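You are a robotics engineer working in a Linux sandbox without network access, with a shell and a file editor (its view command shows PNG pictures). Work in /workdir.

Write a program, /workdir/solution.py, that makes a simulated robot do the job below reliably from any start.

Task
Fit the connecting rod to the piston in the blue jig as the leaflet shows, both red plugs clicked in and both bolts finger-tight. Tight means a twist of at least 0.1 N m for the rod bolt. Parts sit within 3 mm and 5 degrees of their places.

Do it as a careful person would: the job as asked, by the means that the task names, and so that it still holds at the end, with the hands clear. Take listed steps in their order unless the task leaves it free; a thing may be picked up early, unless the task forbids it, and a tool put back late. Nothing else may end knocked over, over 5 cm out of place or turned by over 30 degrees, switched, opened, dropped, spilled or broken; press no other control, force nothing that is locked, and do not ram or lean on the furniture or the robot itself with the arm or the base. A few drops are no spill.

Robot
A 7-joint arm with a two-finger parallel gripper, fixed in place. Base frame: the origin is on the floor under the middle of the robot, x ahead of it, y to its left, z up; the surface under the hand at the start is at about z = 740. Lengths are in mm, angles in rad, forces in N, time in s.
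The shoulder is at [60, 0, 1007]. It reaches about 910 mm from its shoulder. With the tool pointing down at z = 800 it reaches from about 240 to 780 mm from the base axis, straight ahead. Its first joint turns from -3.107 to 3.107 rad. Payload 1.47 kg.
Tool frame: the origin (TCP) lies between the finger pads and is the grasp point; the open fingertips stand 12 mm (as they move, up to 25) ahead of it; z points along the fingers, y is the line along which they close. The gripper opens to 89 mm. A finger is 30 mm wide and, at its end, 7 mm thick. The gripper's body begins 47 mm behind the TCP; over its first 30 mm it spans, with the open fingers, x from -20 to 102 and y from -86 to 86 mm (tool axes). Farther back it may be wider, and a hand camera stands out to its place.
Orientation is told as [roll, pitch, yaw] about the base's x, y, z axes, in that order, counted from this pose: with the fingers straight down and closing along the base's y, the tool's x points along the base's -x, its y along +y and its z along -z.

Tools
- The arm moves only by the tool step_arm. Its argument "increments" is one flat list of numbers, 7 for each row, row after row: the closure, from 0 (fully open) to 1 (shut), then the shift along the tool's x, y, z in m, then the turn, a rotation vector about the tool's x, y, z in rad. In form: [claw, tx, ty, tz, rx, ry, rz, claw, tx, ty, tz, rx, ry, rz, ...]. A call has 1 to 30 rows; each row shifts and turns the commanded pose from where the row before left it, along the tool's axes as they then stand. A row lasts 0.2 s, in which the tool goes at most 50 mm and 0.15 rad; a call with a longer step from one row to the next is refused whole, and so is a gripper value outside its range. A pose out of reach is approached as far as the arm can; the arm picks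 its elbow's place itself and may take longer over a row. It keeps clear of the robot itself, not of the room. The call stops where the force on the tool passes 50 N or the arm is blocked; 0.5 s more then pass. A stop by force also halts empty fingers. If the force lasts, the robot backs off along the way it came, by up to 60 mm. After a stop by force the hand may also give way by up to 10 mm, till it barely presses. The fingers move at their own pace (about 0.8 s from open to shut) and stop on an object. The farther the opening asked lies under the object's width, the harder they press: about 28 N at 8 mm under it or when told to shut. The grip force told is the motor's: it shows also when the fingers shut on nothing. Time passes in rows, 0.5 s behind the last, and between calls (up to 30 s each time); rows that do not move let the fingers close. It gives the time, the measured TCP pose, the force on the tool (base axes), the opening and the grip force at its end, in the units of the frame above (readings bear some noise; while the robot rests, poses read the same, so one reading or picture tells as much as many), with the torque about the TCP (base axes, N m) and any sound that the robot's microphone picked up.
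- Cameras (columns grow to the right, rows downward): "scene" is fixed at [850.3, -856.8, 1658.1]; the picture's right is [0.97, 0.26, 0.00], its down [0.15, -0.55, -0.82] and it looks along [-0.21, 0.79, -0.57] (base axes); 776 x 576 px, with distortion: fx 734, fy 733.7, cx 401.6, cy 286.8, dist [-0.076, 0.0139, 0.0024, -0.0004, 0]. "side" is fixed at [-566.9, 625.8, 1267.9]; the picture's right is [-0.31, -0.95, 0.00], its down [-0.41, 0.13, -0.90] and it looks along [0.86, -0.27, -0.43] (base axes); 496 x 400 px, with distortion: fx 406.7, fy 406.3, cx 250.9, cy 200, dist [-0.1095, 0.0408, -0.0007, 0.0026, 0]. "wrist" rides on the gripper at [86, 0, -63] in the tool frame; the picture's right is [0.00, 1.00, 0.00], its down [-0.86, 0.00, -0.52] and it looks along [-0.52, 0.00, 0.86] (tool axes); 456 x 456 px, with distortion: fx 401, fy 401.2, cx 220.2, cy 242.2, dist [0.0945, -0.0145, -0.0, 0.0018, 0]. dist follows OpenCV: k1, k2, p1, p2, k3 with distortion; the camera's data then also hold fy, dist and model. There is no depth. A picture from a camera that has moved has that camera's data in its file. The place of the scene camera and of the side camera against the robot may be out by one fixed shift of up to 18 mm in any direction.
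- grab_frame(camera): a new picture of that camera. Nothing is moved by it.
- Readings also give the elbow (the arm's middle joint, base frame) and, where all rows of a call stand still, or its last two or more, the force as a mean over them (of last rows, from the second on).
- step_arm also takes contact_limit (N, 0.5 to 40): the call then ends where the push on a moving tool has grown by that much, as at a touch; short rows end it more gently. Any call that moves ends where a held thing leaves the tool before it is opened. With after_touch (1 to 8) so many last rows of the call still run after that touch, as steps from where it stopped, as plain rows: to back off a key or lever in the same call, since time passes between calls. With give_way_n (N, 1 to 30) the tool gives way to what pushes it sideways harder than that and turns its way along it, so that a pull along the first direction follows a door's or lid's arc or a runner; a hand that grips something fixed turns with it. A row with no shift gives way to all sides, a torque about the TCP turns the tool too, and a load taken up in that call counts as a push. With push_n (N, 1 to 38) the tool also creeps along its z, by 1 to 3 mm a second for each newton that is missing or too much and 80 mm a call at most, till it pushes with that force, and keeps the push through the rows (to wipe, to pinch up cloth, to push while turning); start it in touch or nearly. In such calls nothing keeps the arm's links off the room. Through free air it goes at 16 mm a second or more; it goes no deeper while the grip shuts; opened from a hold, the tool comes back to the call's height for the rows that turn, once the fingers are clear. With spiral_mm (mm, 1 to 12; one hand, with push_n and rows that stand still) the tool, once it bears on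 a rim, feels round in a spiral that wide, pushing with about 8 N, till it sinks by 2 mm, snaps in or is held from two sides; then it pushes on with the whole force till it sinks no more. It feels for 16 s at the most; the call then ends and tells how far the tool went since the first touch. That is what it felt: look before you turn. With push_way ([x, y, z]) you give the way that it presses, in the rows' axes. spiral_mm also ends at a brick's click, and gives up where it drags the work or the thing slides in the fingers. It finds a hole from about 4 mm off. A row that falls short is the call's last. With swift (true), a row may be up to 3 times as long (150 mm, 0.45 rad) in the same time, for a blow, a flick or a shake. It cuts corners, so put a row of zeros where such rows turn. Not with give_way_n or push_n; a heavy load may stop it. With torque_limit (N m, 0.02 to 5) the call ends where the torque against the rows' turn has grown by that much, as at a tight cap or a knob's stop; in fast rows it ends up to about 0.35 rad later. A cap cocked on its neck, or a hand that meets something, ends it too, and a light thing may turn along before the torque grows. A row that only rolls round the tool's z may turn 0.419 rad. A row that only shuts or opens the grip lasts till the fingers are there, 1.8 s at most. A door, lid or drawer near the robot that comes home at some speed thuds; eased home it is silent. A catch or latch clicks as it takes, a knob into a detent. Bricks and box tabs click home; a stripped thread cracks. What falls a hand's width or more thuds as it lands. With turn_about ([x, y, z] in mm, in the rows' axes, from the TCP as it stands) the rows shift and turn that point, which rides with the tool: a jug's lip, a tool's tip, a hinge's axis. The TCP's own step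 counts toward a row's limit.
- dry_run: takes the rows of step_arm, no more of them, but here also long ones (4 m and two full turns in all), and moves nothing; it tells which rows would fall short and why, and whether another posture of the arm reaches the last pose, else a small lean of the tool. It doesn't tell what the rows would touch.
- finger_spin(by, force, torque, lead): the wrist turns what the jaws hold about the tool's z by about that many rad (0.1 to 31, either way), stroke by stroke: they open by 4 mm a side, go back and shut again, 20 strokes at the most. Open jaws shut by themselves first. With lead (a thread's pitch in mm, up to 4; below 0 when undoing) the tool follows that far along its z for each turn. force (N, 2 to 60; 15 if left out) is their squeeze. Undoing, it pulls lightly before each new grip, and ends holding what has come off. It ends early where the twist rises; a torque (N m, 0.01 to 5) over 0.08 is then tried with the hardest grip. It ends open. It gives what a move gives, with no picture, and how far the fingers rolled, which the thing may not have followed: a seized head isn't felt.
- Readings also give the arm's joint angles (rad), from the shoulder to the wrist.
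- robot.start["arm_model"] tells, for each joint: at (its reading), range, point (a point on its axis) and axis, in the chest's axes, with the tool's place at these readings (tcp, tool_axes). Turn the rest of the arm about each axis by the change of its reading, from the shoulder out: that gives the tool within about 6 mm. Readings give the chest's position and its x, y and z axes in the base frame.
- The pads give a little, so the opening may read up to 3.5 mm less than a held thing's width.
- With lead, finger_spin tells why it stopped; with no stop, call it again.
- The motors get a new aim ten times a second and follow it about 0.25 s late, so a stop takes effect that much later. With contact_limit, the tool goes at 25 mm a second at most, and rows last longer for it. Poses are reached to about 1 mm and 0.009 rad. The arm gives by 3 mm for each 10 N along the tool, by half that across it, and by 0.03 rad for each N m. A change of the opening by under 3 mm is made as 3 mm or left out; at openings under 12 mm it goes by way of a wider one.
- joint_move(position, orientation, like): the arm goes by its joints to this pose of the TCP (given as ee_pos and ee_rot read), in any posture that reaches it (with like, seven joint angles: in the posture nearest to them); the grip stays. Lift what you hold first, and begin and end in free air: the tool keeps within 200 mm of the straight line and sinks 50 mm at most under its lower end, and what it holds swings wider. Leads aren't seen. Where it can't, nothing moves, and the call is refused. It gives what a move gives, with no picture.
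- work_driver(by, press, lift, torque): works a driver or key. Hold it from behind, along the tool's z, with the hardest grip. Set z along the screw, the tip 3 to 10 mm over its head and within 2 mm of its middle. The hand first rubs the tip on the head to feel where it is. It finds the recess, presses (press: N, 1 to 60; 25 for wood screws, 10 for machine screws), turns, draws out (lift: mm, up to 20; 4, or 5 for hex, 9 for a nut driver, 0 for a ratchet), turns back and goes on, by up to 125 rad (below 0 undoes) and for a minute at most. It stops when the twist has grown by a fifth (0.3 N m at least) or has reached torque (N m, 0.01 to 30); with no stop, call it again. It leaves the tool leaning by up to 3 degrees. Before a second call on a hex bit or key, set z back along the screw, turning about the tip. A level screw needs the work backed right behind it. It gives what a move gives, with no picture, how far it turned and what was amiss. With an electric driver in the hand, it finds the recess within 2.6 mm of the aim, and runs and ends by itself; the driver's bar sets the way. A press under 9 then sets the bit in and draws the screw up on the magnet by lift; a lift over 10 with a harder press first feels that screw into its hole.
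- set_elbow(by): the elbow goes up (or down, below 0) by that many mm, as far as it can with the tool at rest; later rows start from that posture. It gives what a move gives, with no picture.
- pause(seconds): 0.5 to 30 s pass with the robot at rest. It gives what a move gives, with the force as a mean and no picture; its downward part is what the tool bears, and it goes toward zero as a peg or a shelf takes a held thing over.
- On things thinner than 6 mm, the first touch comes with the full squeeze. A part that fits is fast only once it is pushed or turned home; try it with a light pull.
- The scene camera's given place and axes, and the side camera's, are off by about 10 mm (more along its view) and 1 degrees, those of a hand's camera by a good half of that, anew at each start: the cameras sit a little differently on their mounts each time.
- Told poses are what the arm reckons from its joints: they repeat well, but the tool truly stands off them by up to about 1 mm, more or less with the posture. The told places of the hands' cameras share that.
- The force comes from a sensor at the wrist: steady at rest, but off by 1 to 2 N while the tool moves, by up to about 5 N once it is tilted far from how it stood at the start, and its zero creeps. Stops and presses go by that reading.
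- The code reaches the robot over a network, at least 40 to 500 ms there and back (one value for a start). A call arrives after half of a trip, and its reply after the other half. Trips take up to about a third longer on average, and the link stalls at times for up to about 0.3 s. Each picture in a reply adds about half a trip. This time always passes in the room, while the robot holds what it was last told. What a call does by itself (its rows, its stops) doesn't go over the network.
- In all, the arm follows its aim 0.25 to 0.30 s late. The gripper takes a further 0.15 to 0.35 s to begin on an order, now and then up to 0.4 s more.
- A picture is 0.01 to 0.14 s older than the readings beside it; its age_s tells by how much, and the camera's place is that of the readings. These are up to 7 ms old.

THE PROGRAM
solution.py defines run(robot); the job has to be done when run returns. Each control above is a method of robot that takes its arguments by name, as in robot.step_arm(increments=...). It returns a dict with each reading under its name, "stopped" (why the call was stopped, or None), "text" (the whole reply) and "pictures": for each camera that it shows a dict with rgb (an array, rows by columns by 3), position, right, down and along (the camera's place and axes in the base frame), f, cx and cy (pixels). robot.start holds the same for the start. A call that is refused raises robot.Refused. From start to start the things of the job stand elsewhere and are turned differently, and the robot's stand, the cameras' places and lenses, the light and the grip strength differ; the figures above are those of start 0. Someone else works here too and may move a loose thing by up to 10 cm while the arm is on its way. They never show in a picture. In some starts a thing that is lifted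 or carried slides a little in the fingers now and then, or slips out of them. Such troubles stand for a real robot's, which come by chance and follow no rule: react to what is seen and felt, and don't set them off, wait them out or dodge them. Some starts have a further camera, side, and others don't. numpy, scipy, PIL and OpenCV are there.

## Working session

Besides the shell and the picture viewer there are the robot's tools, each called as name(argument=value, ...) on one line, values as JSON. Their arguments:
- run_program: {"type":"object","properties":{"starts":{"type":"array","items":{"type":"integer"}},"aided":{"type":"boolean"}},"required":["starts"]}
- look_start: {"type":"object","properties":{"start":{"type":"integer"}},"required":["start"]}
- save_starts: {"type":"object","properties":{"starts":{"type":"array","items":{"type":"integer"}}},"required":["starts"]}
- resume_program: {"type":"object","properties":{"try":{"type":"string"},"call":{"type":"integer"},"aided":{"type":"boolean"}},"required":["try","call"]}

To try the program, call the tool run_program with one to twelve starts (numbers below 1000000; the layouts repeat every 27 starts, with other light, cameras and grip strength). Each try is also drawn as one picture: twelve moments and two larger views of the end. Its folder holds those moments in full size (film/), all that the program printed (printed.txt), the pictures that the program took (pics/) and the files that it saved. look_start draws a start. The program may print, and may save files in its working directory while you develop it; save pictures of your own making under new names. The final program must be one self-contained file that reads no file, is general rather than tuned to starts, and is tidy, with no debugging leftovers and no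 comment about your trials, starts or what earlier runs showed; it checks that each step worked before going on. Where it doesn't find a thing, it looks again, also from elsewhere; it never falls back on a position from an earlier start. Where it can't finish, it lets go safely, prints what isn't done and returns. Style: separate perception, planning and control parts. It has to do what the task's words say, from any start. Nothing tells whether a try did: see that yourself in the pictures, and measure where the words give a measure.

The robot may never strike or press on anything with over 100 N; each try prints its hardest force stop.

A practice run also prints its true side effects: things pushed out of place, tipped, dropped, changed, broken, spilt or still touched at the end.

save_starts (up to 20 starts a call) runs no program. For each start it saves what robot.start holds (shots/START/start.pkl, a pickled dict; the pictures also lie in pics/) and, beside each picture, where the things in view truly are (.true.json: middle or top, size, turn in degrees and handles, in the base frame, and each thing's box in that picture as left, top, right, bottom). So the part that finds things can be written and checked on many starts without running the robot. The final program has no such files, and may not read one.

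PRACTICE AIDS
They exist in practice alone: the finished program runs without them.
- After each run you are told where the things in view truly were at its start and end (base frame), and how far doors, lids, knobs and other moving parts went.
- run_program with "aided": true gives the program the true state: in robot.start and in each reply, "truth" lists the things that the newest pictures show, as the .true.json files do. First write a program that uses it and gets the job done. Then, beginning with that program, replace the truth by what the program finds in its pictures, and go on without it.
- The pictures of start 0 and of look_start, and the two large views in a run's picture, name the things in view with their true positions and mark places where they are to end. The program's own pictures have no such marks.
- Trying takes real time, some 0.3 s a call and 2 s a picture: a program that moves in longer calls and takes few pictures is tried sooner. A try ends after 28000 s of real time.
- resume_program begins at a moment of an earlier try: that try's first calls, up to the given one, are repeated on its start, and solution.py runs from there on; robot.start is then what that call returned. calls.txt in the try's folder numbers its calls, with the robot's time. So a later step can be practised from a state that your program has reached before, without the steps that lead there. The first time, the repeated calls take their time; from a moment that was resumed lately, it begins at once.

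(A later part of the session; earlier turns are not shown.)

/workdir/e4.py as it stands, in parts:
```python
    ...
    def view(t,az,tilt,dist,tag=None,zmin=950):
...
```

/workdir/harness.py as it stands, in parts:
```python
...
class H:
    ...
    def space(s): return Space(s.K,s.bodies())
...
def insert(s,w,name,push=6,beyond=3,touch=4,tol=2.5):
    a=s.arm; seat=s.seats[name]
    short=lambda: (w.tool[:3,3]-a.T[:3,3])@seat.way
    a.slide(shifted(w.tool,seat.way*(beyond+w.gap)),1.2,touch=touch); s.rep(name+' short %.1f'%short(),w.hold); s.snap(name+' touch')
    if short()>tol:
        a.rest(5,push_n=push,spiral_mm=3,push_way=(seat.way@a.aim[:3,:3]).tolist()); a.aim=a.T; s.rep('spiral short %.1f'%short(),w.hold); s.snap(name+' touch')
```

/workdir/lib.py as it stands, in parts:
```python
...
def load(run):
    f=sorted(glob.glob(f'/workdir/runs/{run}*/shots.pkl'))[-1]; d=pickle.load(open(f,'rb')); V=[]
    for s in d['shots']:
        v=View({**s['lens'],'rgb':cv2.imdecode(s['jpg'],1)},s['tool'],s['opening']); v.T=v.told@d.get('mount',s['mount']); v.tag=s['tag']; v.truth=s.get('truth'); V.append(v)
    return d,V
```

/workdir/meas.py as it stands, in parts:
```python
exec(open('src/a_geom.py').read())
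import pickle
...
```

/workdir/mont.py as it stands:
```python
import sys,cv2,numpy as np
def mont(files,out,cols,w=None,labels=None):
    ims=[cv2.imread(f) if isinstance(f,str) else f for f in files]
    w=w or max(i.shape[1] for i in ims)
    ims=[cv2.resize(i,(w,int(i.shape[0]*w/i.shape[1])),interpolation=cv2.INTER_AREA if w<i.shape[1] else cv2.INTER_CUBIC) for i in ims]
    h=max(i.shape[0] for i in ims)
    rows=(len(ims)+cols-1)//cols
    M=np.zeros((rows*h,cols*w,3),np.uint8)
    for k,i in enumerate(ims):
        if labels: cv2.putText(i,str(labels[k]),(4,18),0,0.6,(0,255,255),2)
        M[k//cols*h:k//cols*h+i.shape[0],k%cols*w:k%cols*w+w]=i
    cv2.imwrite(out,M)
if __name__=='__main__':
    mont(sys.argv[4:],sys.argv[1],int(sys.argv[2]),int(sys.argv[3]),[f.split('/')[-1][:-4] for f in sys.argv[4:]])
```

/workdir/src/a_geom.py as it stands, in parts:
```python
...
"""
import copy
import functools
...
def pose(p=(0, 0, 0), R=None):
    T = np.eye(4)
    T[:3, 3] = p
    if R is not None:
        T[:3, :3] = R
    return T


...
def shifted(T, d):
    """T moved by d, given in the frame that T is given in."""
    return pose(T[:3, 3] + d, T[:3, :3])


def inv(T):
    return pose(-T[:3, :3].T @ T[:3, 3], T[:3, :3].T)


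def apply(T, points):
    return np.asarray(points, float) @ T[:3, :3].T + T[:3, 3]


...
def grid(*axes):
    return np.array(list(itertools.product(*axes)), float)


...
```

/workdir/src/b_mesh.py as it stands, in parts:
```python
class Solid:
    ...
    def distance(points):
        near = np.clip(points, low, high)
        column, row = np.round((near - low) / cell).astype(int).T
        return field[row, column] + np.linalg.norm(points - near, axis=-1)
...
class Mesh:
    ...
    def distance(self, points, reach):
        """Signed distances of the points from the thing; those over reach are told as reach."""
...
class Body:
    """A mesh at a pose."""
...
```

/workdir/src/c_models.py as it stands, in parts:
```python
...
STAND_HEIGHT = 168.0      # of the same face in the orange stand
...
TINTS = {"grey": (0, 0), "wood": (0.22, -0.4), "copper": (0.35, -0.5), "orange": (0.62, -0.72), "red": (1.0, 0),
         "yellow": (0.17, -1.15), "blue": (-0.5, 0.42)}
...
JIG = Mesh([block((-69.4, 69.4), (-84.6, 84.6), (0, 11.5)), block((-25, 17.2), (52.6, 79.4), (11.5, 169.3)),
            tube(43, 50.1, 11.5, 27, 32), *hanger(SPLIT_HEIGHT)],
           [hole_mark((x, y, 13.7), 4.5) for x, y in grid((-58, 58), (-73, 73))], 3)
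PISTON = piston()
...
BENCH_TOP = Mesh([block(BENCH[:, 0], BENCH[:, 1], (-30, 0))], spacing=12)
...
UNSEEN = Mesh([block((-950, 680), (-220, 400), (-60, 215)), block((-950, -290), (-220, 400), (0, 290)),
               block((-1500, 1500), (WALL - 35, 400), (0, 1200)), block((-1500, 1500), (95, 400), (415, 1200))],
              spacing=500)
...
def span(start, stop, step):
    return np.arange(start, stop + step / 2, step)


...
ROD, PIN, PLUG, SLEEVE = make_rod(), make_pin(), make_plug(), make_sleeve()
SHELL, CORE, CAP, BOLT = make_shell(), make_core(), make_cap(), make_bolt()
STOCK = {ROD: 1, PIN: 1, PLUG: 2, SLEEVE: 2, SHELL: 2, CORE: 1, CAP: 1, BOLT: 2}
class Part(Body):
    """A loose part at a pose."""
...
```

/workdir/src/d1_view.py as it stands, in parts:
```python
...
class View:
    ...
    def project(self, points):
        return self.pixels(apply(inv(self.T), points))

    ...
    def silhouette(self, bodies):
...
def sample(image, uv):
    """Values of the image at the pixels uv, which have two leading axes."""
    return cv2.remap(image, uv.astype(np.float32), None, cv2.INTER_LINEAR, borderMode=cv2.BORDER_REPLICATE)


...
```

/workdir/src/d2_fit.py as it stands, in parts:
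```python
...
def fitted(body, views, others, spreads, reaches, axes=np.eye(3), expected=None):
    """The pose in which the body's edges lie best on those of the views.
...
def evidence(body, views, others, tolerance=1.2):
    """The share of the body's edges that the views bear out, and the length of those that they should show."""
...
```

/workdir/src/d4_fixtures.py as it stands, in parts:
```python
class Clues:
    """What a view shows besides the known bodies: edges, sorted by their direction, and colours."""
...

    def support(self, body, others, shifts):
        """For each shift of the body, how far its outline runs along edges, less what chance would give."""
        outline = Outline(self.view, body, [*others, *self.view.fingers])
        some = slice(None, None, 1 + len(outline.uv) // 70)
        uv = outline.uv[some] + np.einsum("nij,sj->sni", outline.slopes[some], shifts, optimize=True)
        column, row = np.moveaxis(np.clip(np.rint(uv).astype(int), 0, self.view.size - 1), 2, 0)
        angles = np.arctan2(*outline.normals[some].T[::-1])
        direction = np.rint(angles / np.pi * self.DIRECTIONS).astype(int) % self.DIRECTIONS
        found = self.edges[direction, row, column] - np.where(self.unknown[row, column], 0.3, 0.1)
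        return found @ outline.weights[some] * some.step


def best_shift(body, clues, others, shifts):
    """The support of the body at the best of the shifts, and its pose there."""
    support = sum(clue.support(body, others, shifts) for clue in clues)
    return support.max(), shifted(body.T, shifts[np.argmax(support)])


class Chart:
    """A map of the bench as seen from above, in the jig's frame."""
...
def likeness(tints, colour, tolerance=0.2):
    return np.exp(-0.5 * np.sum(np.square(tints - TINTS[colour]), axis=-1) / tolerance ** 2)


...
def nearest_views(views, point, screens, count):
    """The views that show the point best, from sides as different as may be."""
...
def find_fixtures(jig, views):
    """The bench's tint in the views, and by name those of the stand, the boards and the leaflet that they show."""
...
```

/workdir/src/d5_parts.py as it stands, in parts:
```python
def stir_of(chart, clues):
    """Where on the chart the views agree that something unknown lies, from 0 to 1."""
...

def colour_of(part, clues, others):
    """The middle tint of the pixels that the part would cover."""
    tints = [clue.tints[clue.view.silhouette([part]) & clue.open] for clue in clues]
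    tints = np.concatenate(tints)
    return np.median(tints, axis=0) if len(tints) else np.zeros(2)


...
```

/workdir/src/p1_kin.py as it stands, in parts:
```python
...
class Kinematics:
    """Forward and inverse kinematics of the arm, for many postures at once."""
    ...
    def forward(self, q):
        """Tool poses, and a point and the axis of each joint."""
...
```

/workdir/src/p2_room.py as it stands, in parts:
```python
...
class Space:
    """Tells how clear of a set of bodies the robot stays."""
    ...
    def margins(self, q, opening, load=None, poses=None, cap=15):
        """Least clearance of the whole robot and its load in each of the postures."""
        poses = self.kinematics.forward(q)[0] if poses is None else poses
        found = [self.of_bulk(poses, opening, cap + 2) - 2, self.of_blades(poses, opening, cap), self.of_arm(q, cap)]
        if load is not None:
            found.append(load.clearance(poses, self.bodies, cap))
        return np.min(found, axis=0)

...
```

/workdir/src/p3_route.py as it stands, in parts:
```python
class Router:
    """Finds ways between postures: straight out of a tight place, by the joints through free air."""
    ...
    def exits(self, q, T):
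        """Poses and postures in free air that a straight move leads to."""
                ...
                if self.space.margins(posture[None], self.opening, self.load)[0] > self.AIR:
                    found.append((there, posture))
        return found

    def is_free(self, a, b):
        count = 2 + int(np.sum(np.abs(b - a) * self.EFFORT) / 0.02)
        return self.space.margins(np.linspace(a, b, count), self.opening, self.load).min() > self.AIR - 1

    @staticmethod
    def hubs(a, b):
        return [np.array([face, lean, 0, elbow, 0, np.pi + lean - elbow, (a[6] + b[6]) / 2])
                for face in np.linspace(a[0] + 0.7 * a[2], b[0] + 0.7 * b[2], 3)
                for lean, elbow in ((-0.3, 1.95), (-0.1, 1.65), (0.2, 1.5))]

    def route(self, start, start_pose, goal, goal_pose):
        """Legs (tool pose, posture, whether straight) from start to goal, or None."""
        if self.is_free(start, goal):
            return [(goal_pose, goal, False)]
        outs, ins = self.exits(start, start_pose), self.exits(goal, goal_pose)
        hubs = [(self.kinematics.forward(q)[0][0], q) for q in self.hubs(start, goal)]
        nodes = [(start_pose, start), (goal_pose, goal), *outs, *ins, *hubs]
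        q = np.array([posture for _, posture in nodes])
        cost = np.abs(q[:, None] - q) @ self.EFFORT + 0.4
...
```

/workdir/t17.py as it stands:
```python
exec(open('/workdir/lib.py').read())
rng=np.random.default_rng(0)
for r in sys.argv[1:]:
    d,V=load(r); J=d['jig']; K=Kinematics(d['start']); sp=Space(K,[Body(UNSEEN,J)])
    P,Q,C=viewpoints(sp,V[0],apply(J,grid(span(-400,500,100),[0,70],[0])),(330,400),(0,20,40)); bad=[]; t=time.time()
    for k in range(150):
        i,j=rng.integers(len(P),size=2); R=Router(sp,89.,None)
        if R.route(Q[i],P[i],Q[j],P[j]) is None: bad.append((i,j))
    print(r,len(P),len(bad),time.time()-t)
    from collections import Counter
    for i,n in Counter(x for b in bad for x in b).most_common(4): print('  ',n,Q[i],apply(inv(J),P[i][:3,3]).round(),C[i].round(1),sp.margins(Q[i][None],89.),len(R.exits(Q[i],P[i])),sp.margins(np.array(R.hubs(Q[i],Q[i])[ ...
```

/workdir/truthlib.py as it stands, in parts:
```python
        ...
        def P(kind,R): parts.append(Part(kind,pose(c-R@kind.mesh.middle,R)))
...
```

```bash
cd /workdir; cat > t18.py <<'E'
exec(open('/workdir/lib.py').read())
d=pickle.load(open('shots/0/start.pkl','rb')); K=Kinematics(d); print(K.low,K.high); sp=Space(K,[])
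for lean,elbow in ((-.3,1.95),(-.1,1.65),(.2,1.5),(-.6,2.0),(-.6,1.7),(-.8,2.0),(-.8,2.2),(-.5,2.2),(-.6,1.4),(-.9,1.8),(-.4,1.6),(-.7,2.4)):
    q=np.array([[f,lean,0,elbow,0,np.pi+lean-elbow,0] for f in span(-2,1.6,.4)]); T,P,_=K.forward(q)
    print(lean,elbow,'tcp',T[5,:3,3].round(),'wrist',P[5,5].round(),'elbow',P[5,3].round(),sp.margins(q,89.).round())
E
python t18.py
```

```text
[-3.05 -2.02 -3.05 -0.05 -3.05 -1.66 -3.05] [3.05 2.06 3.05 3.16 3.05 3.11 3.05]
-0.3 1.95 tcp [ 573.    0. 1192.] wrist [ 371.   -0. 1353.] elbow [  24.   -0. 1302.] [15. 15. 15. 15. 15. 15. 15. 15. 15. 15.]
-0.1 1.65 tcp [ 547.    0. 1162.] wrist [ 424.   -0. 1388.] elbow [  83.   -0. 1304.] [15. 15. 15. 15. 15. 15. 15. 15. 15. 15.]
0.2 1.5 tcp [ 493.    0. 1059.] wrist [ 519.   -0. 1316.] elbow [ 170.   -0. 1284.] [15. 15. 15. 15. 15. 15. 15. 15. 15. 15.]
-0.6 2.0 tcp [ 520.    0. 1394.] wrist [ 262.   -0. 1413.] elbow [ -62.   -0. 1279.] [15. 15. 10. -6. 12. 15. 15. 15. 15. -8.]
-0.6 1.7 tcp [ 466.    0. 1484.] wrist [ 208.   -0. 1503.] elbow [ -62.   -0. 1279.] [ 15.  15.  10.  -6.  12.  15.  15.  15.  15. -31.]
-0.8 2.0 tcp [ 422.    0. 1528.] wrist [ 178.   -0. 1445.] elbow [-114.   -0. 1249.] [ 15.  15. -26. -58. -22.  15.  15.  15.  15. -18.]
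-0.8 2.2 tcp [ 455.    0. 1467.] wrist [ 211.   -0. 1383.] elbow [-114.   -0. 1249.] [ 15.  15. -26. -58. -22.  15.  15.  15.  15.   1.]
-0.5 2.2 tcp [ 564.    0. 1253.] wrist [ 315.   -0. 1322.] elbow [ -34.   -0. 1289.] [15. 15. 15. 15. 15. 15. 15. 15. 15. 15.]
-0.6 1.4 tcp [ 387.    0. 1554.] wrist [ 130.   -0. 1573.] elbow [ -62.   -0. 1279.] [ 15.  15.  10.  -6.  12.  15.  14.   3. -10. -52.]
-0.9 1.8 tcp [ 306.    0. 1634.] wrist [  83.   -0. 1504.] elbow [-137.   -0. 1230.] [ 15.  15. -37. -81. -33.  15.  11.   3.  -6. -57.]
-0.4 1.6 tcp [ 515.    0. 1376.] wrist [ 285.   -0. 1494.] elbow [  -6.   -0. 1297.] [ 15.  15.  15.  15.  15.  15.  15.  15.  15. -27.]
-0.7 2.4 tcp [ 517.    0. 1331.] wrist [ 261.   -0. 1298.] elbow [ -89.   -0. 1265.] [ 15.  15. -10. -33.  -7.  15.  15.  15.  15.  15.]
```

```bash
cd /workdir; sed -i 's/np.pi+lean-elbow/np.pi-lean-elbow/' t18.py; python t18.py | cut -c1-150
```

```text
[-3.05 -2.02 -3.05 -0.05 -3.05 -1.66 -3.05] [3.05 2.06 3.05 3.16 3.05 3.11 3.05]
-0.3 1.95 tcp [ 447.    0. 1106.] wrist [ 371.   -0. 1353.] elbow [  24.   -0. 1302.] [15. 15. 15. 15. 15. 15. 15. 15. 15. 15.]
-0.1 1.65 tcp [ 500.    0. 1142.] wrist [ 424.   -0. 1388.] elbow [  83.   -0. 1304.] [15. 15. 15. 15. 15. 15. 15. 15. 15. 15.]
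0.2 1.5 tcp [ 595.    0. 1070.] wrist [ 519.   -0. 1316.] elbow [ 170.   -0. 1284.] [15. 15. 15. 15. 15. 15. 15. 15. 15. 15.]
-0.6 2.0 tcp [ 338.    0. 1166.] wrist [ 262.   -0. 1413.] elbow [ -62.   -0. 1279.] [15. 15. 10. -6. 12. 15. 15. 15. 15. 15.]
-0.6 1.7 tcp [ 284.    0. 1256.] wrist [ 208.   -0. 1503.] elbow [ -62.   -0. 1279.] [ 15.  15.  10.  -6.  12.  15.  15.  15.  15. -30.]
-0.8 2.0 tcp [ 254.    0. 1198.] wrist [ 178.   -0. 1445.] elbow [-114.   -0. 1249.] [ 15.  15. -26. -58. -22.  15.  15.  15.  15.  13.]
-0.8 2.2 tcp [ 287.    0. 1137.] wrist [ 211.   -0. 1383.] elbow [-114.   -0. 1249.] [ 15.  15. -26. -58. -22.  15.  15.  15.  15.  15.]
-0.5 2.2 tcp [ 391.    0. 1075.] wrist [ 315.   -0. 1322.] elbow [ -34.   -0. 1289.] [15. 15. 15. 15. 15. 15. 15. 15. 15. 15.]
-0.6 1.4 tcp [ 206.    0. 1326.] wrist [ 130.   -0. 1573.] elbow [ -62.   -0. 1279.] [ 15.  15.  10.  -6.  12.  15.  14.   3. -10. -32.]
-0.9 1.8 tcp [ 159.    0. 1257.] wrist [  83.   -0. 1504.] elbow [-137.   -0. 1230.] [ 15.  15. -37. -81. -33.  15.  11.   3.  -6. -16.]
-0.4 1.6 tcp [ 361.    0. 1247.] wrist [ 285.   -0. 1494.] elbow [  -6.   -0. 1297.] [ 15.  15.  15.  15.  15.  15.  15.  15.  15. -27.]
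-0.7 2.4 tcp [ 337.    0. 1051.] wrist [ 261.   -0. 1298.] elbow [ -89.   -0. 1265.] [ 15.  15. -10. -33.  -7.  15.  15.  15.  15.  15.]
```

```bash
cd /workdir; python - <<'P'
s=open('src/p3_route.py').read()
i=s.index('    @staticmethod\n    def hubs'); j=s.index('    def route')
s=s[:i]+'''    def hubs(self, a, b):
        """Drawn-in postures in free air, with the tool down or with the wrist as in a or b."""
        faces = np.linspace(a[0] + 0.7 * a[2], b[0] + 0.7 * b[2], 3)
        found = []
        for lean, elbow in ((-0.48, 1.8), (-0.3, 1.95), (-0.1, 1.65)):
            found += [[face, lean, 0, elbow, 0, np.pi - lean - elbow, (a[6] + b[6]) / 2] for face in faces]
            found += [[face, lean, 0, elbow, *end[4:]] for face, end in zip(faces[::2], (a, b))]
        found = np.array(found)
        return found[self.space.margins(found, self.opening, self.load) > self.AIR]

'''+s[j:]
s=s.replace('''        count = 2 + int(np.sum(np.abs(b - a) * self.EFFORT) / 0.02)
        return self.space.margins(np.linspace(a, b, count), self.opening, self.load).min() > self.AIR - 1
''','''        path = np.linspace(a, b, 2 + int(np.sum(np.abs(b - a) * self.EFFORT) / 0.02))
        return all(self.space.margins(q, self.opening, self.load).min() > self.AIR - 1 for q in (path[::9], path))
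''')
open('src/p3_route.py','w').write(s)
P
python t17.py 030_start34 030_start37 030_start31
```

```text
030_start34 279 2 15.066740036010742
   2 [-0.65 -0.33  0.    2.38 -2.39 -0.94  2.19] [398. -46. 274.] 0.9 [15.] 6 [15. 15. 15.]
   1 [ 0.98  0.82  0.    0.68 -0.35  2.09  2.44] [-46.   1. 291.] 1.1 [15.] 7 [15. 15. 15.]
   1 [ 0.9   0.41  0.    1.34  0.21  1.37 -1.5 ] [-138.  -42.  289.] 0.0 [15.] 8 [15. 15. 15.]
030_start37 265 13 29.48268485069275
   2 [-1.65 -0.17  0.    2.51 -2.13 -1.16  0.88] [298. -25. 262.] 0.7 [15.] 6 [15. 15. 15.]
   2 [-0.92 -0.29  0.    2.34 -2.4  -0.96  0.94] [141. -30. 275.] 0.8 [15.] 7 [15. 15. 15.]
   2 [-1.46 -0.42  0.    2.44 -2.42 -0.98  2.19] [301. -38. 275.] 0.9 [15.] 7 [15. 15. 15.]
   1 [ 0.69  0.48 -0.7   1.48  0.44  1.2   2.27] [-241.    3.  249.] 0.5 [15.] 6 [15. 15. 15.]
030_start31 247 0 6.447860956192017
```

```bash
cd /workdir; cat > t18.py <<'E'
exec(open('/workdir/lib.py').read())
d,V=load('030_start37'); J=d['jig']; K=Kinematics(d['start']); sp=Space(K,[Body(UNSEEN,J)]); R=Router(sp,89.,None)
a=np.array([-0.92,-0.29,0.,2.34,-2.4,-0.96,0.94]); b=np.array([0.69,0.48,-0.7,1.48,0.44,1.2,2.27])
H=R.hubs(a,b); print(H)
for h in H: print([int(R.is_free(h,g)) for g in [a,b,*H]])
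q=np.linspace(H[2],H[0],10); T=K.forward(q)[0]; print(sp.margins(q,89.),apply(inv(J),T[:,:3,3]).round())
E
python t18.py
```

```text
[[-0.92 -0.48  0.    1.8   0.    1.82  1.6 ]
 [-0.36 -0.48  0.    1.8   0.    1.82  1.6 ]
 [ 0.2  -0.48  0.    1.8   0.    1.82  1.6 ]
 [-0.92 -0.48  0.    1.8  -2.4  -0.96  0.94]
 [ 0.2  -0.48  0.    1.8   0.44  1.2   2.27]
 [ 0.2  -0.3   0.    1.95  0.    1.49  1.6 ]
 [ 0.2  -0.3   0.    1.95  0.44  1.2   2.27]
 [ 0.2  -0.1   0.    1.65  0.    1.59  1.6 ]
 [ 0.2  -0.1   0.    1.65  0.44  1.2   2.27]]
[0, 0, 1, 1, 1, 0, 1, 1, 1, 0, 0]
[0, 0, 1, 1, 1, 0, 1, 1, 1, 1, 1]
[0, 1, 1, 1, 1, 0, 1, 1, 1, 1, 1]
[1, 0, 0, 0, 0, 1, 0, 0, 0, 0, 0]
[0, 1, 1, 1, 1, 0, 1, 1, 1, 1, 1]
[0, 1, 1, 1, 1, 0, 1, 1, 1, 1, 1]
[0, 1, 1, 1, 1, 0, 1, 1, 1, 1, 1]
[0, 1, 0, 1, 1, 0, 1, 1, 1, 1, 1]
[0, 1, 0, 1, 1, 0, 1, 1, 1, 1, 1]
[15. 15. 15. 15. 15. 15. 15. 15. 15. 15.] [[  20. -176.  464.]
 [  42. -146.  464.]
 [  67. -119.  464.]
 [  96.  -95.  464.]
 [ 128.  -76.  464.]
 [ 161.  -60.  463.]
 [ 197.  -48.  463.]
 [ 234.  -41.  463.]
 [ 271.  -39.  463.]
 [ 308.  -41.  463.]]
```

```bash
cd /workdir; python - <<'P'
s=open('src/p3_route.py').read()
i=s.index('    def hubs'); 
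s=s[:i]+'''    def hubs(self, a, b, aside):
        """Drawn-in postures in free air, with the tool down or with the wrist as in a or b."""
        faces = np.linspace(a[0] + 0.7 * a[2], b[0] + 0.7 * b[2], 3)
        found = []
        for (lean, elbow), by in itertools.product(((-0.48, 1.8), (-0.3, 1.95), (-0.1, 1.65)), aside):
            found += [[face + by, lean, 0, elbow, 0, np.pi - lean - elbow, (a[6] + b[6]) / 2] for face in faces]
            found += [[face + by, lean, 0, elbow, *end[4:]] for face, end in zip(faces[::2], (a, b))]
        found = np.array(found)
        found = found[(self.space.margins(found, self.opening, self.load) > self.AIR) & (np.abs(found[:, 0]) < 2.6)]
        return list(zip(self.kinematics.forward(found)[0], found))

    def route(self, start, start_pose, goal, goal_pose):
        """Legs (tool pose, posture, whether straight) from start to goal, or None."""
        if self.is_free(start, goal):
            return [(goal_pose, goal, False)]
        ends, outs, ins = [(start_pose, start), (goal_pose, goal)], self.exits(start, start_pose), self.exits(goal, goal_pose)
        return (self._search(ends, outs, ins, self.hubs(start, goal, [0]))
                or self._search(ends, outs, ins, self.hubs(start, goal, [0, -0.9, 0.9])))

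    def _search(self, ends, outs, ins, hubs):
        nodes = [*ends, *outs, *ins, *hubs]
        q = np.array([posture for _, posture in nodes])
        cost = np.abs(q[:, None] - q) @ self.EFFORT + 0.4
        straight = {(0, 2 + i) for i in range(len(outs))} | {(2 + len(outs) + i, 1) for i in range(len(ins))}
        free = set(straight)
        for end in (0, 1):
            if self.space.margins(q[end][None], self.opening, self.load)[0] < self.AIR - 1:
                for edge in itertools.permutations(range(len(nodes)), 2):
                    if end in edge and edge not in straight:
                        cost[edge] = np.inf
        cost[0, 1] = np.inf
        while True:
            lengths, before = csgraph.dijkstra(cost, indices=0, return_predecessors=True)
            if not np.isfinite(lengths[1]):
                return None
            path = [1]
            while path[0] != 0:
                path.insert(0, before[path[0]])
            for edge in zip(path, path[1:]):
                if edge not in free and not self.is_free(q[edge[0]], q[edge[1]]):
                    cost[edge] = cost[edge[::-1]] = np.inf
                    break
                free.add(edge)
            else:
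                return [(*nodes[j], (i, j) in straight) for i, j in zip(path, path[1:])]


'''
open('src/p3_route.py','w').write(s)
P
sed -i 's/,sp.margins(np.array(R.hubs(Q\[i\],Q\[i\])\[:3\]),89.))/)/' t17.py; python t17.py 030_start34 030_start37
```

```text
030_start34 279 0 15.849586486816406
030_start37 265 0 28.68512725830078
```

```bash
cd /workdir; python - <<'P'
s=open('src/d5_parts.py').read()
s=s[:s.index('def colour_of')]+'''def colour_error(part, clues):
    """How far the middle tint of the pixels that the part would cover is from its own."""
    tints = np.concatenate([clue.tints[clue.view.silhouette([part]) & clue.open] for clue in clues])
    return np.linalg.norm(np.median(tints, axis=0) - TINTS[part.kind.colour]) if len(tints) else 0.0


def shows_colour(clues, spot, colour):
    around = (spot + grid(span(-14, 14, 2), span(-14, 14, 2), [12]))[None]
    shares = [np.mean(likeness(sample(clue.tints, clue.view.project(around)), colour, 0.3) > 0.6) for clue in clues]
    return np.median(shares) > 0.04


LOOSE = np.array([6, 6, 4, 0.15, 0.15, 0.15])


def recognise(spot, clues, others, floors):
    """The part that best explains the clues near the spot, lying on or between the floors; or None."""
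    views, guesses = [clue.view for clue in clues], []
    for kind in STOCK:
        if kind is not ROD and shows_colour(clues, spot, kind.colour):
            reach = min(kind.mesh.radius, 36)
            shifts = grid(span(-reach, reach, 2), span(-reach, reach, 2), floors)
            shifts = shifts[np.hypot(*shifts[:, :2].T) <= reach]
            found = [best_shift(Part(kind, shifted(T, spot)), clues[:4], others, shifts) for T in kind.lies]
            guesses += [(support, Part(kind, T)) for support, T in sorted(found, key=lambda guess: -guess[0])[:3]]
    best, found = 0.0, None
    for _, part in sorted(guesses, key=lambda guess: -guess[0])[:9]:
        part.T = fitted(part, views, others, LOOSE, (6, 4, 2, 2))
        part.share, length = evidence(part, views, others)
        score = (part.share - 0.25) * length
        part.info=(score,part.share,colour_error(part, clues))
        if score > best and colour_error(part, clues) < 0.3:
            best, found = score, part
    return found


def find_parts(chart, views, white, solid, flat, lacking):
    """The parts that the views show besides the known bodies, and the spots that stay unexplained.

    The search ends once as many of each kind are found as are lacking.
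    """
    clues = {view: Clues(view, white, solid, flat) for view in views}
    stir, found, doubts = stir_of(chart, list(clues.values())), [], []
    lacking = collections.Counter(lacking)
    while stir.max() > 0.3 and +lacking and len(doubts) < 8:
        spot, others = chart.points[np.unravel_index(np.argmax(stir), stir.shape)], [*solid, *flat, *found]
        peak=stir.max()
        stir[np.linalg.norm(chart.points - spot, axis=2) < 16] = 0
        near = [clues[view] for view in nearest_views(views, spot + 12 * Z, others, 6)]
        raised = any(body.mesh.distance(apply(inv(body.T), spot + 6 * Z), 40) < 40 for body in flat if body.mesh is not BENCH_TOP)
        part = recognise(spot, near, others, (0, 4, 8, 11.5) if raised else (0,)) if len(near) > 1 else None
        if part and part.share > 0.36:
            found.append(part)
            lacking[part.kind] -= 1
            for height in (5, 15, 26):
                stir[part.mesh.distance(apply(inv(part.T), chart.points + height * Z), 20) < 18] = 0
            for clue in clues.values():
                clue.explain(part)
            part.info+=(peak,)
        else:
            doubts.append(spot)
            print('      doubt',apply(inv(chart.jig),spot).round()[:2],round(peak,2),part and (part.kind.name,np.round(part.info,2)))
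    return found, doubts


'''
open('src/d5_parts.py','w').write(s)
s=open('src/d4_fixtures.py').read()
s=s.replace('''    def support(self''','''    def explain(self, body):
        """Takes the edges of a body that has been found out of the clues."""
        covered = cv2.dilate(self.view.silhouette([body]).astype(np.uint8), np.ones((5, 5))) > 0
        self.edges[:, covered], self.unknown[covered] = 0, False

    def support(self''')
open('src/d4_fixtures.py','w').write(s)
s=open('src/a_geom.py').read().replace("import copy","import collections\nimport copy")
open('src/a_geom.py','w').write(s)
P
cat > t16.py <<'E'
exec(open('/workdir/lib.py').read())
NAMES={ROD:'connecting rod',CAP:'rod bearing cap',PIN:'gudgeon pin',SHELL:'bearing shell',CORE:'yellow transit core',SLEEVE:'dowel sleeve',PLUG:'red pin plug',BOLT:'rod bolt'}
for r in sys.argv[1:]:
    d,V=load(r); J=d['jig']; t=time.time(); w,F=find_fixtures(J,V); st=int(r.split('start')[1])%27
    th=d.get('truth') or (json.load(open(f'shots/{st}/pics/000_scene.true.json'))['things'] if st not in(2,7,10,12,16,17,21) else [])
    if len(F)<4: print(r,'FIXTURES',list(F))
    rod=Part(ROD,F['stand'].T@pose([0,0,STAND_HEIGHT]))
    solid=[Body(PISTON,J),rod]+[b for n,b in F.items() if n=='leaflet']; flat=[Body(JIG,J),Body(BENCH_TOP,J),*[b for n,b in F.items() if n!='leaflet']]
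    P,doubts=find_parts(Chart(J),V,w,solid,flat,{k:n for k,n in STOCK.items() if k is not ROD}); out=[]
    for p in P:
        e=[np.linalg.norm(p.middle-t['centre']) for t in th if t['name']==NAMES[p.kind]]
        out.append('%s %.2f/%.2f/%.2f%s'%(p.kind.name,*p.info[1:],'' if not e or min(e)<2.5 else ' ERR%.0f'%min(e)))
    lack=collections.Counter(STOCK)-collections.Counter([ROD]+[p.kind for p in P])
    print(r,'%.0fs'%(time.time()-t),'jig %.2f'%evidence(Body(JIG,J),V,solid)[0],'LACK %s'%[k.name for k in lack] if lack else '',len(P),' '.join(o for o,p in zip(out,P) if 'ERR' in o or p.info[1]<.43 or p.info[2]>.17 or p.info[3]<.5),flush=True)
    pickle.dump((J,{n:b.T for n,b in F.items()},[(p.kind.name,p.T) for p in P]),open(f'v/scene_{st}.pkl','wb'))
E
(python t16.py $(cd runs; ls -d 029* 030_start{28,29,30,31}) > v/o1.txt 2>&1 &  python t16.py $(cd runs; ls -d 030_start{32,33,34,35,37,38,39,40}) > v/o2.txt 2>&1; wait); cat v/o1.txt v/o2.txt
```

```text
Still running in the background as job /tmp/bash_jobs.1000/8185a130901e (pid 4681).
```

```bash
cd /workdir; cat v/o1.txt v/o2.txt; top -bn1 | head -12; env | grep -i -E 'omp|blas|thread'
```

```text
      doubt [-195.  158.] 0.68 ('bolt', array([21.98,  0.35,  0.02]))
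      doubt [282.  92.] 0.59 ('shell', array([2.53, 0.27, 0.17]))
      doubt [-348.  -46.] 0.58 ('sleeve', array([0.43, 0.26, 0.01]))
029_start0 77s jig 0.54  12 bolt 0.37/0.02/0.60 sleeve 0.37/0.14/0.58 ERR745
029_start15 70s jig 0.48  11 plug 0.41/0.07/0.98 plug 0.40/0.07/0.97 sleeve 0.41/0.03/0.67 ERR79 sleeve 0.39/0.03/0.67 bolt 0.38/0.11/0.66
029_start19 67s jig 0.54  11 core 0.62/0.18/0.87 sleeve 0.42/0.03/0.79
029_start9 103s jig 0.54  11 bolt 0.43/0.03/0.60
030_start28 101s jig 0.46  11 plug 0.39/0.08/0.97 plug 0.38/0.07/0.95 pin 0.38/0.03/0.84 sleeve 0.48/0.18/0.74 bolt 0.37/0.11/0.56
030_start29 84s jig 0.56  11 
030_start30 66s jig 0.48  11 plug 0.40/0.08/0.98 plug 0.42/0.08/0.97 pin 0.41/0.02/0.85 sleeve 0.44/0.21/0.66 sleeve 0.41/0.02/0.63 ERR3
030_start32 60s jig 0.56  11 
      doubt [-201.  -52.] 0.98 ('plug', array([35.1 ,  0.31,  0.09]))
      doubt [ 150. -172.] 0.85 ('sleeve', array([2.72, 0.32, 0.06]))
030_start33 74s jig 0.56  11 sleeve 0.62/0.21/0.70
      doubt [534. -28.] 0.75 None
      doubt [543. -43.] 0.72 None
      doubt [471. -22.] 0.69 None
030_start34 62s jig 0.49  11 plug 0.38/0.08/0.98 plug 0.37/0.08/0.96 core 0.41/0.08/0.93 sleeve 0.39/0.01/0.69 sleeve 0.40/0.02/0.68
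030_start35 89s jig 0.60  11 core 0.56/0.17/0.97 sleeve 0.58/0.23/0.75
030_start37 84s jig 0.54  11 plug 0.39/0.08/0.98 plug 0.41/0.10/0.96
030_start38 71s jig 0.55  11 core 0.59/0.07/0.97 ERR3 shell 0.58/0.05/0.79 ERR3 sleeve 0.62/0.23/0.79 cap 0.52/0.04/0.76 ERR3 shell 0.64/0.06/0.73 ERR3
      doubt [489. 110.] 0.65 None
030_start39 81s jig 0.54  11 bolt 0.38/0.02/0.63
030_start40 56s jig 0.56  11 
top - 04:15:58 up  2:25,  0 users,  load average: 3.22, 2.89, 1.89
Tasks: 84 total, 2 running, 82 sleep, 0 d-sleep, 0 stopped, 0 zombie
%Cpu(s): 95.2 us,  4.8 sy,  0.0 ni,  0.0 id,  0.0 wa,  0.0 hi,  0.0 si,  0.0 st 
MiB Mem :   3984.7 total,   3033.6 free,    738.2 used,    436.5 buff/cache     
MiB Swap:      0.0 total,      0.0 free,      0.0 used.   3246.5 avail Mem 

  PID USER      PR  NI    VIRT    RES    SHR S  %CPU  %MEM     TIME+ COMMAND
 4686 agent     20   0  934344 473896  55464 R 194.4  11.6   8:41.99 python3.13
    1 root      10 -10   65928  13476   9888 S   0.0   0.3   0:29.89 process_a+
    2 root      20   0       0      0      0 S   0.0   0.0   0:00.00 kthreadd
    3 root      20   0       0      0      0 S   0.0   0.0   0:00.00 pool_work+
    4 root       0 -20       0      0      0 I   0.0   0.0   0:00.00 kworker/R+
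```

```bash
cd /workdir; cat src/*.py dev.py e17.py > solution.py
```

```text
(no output)
```

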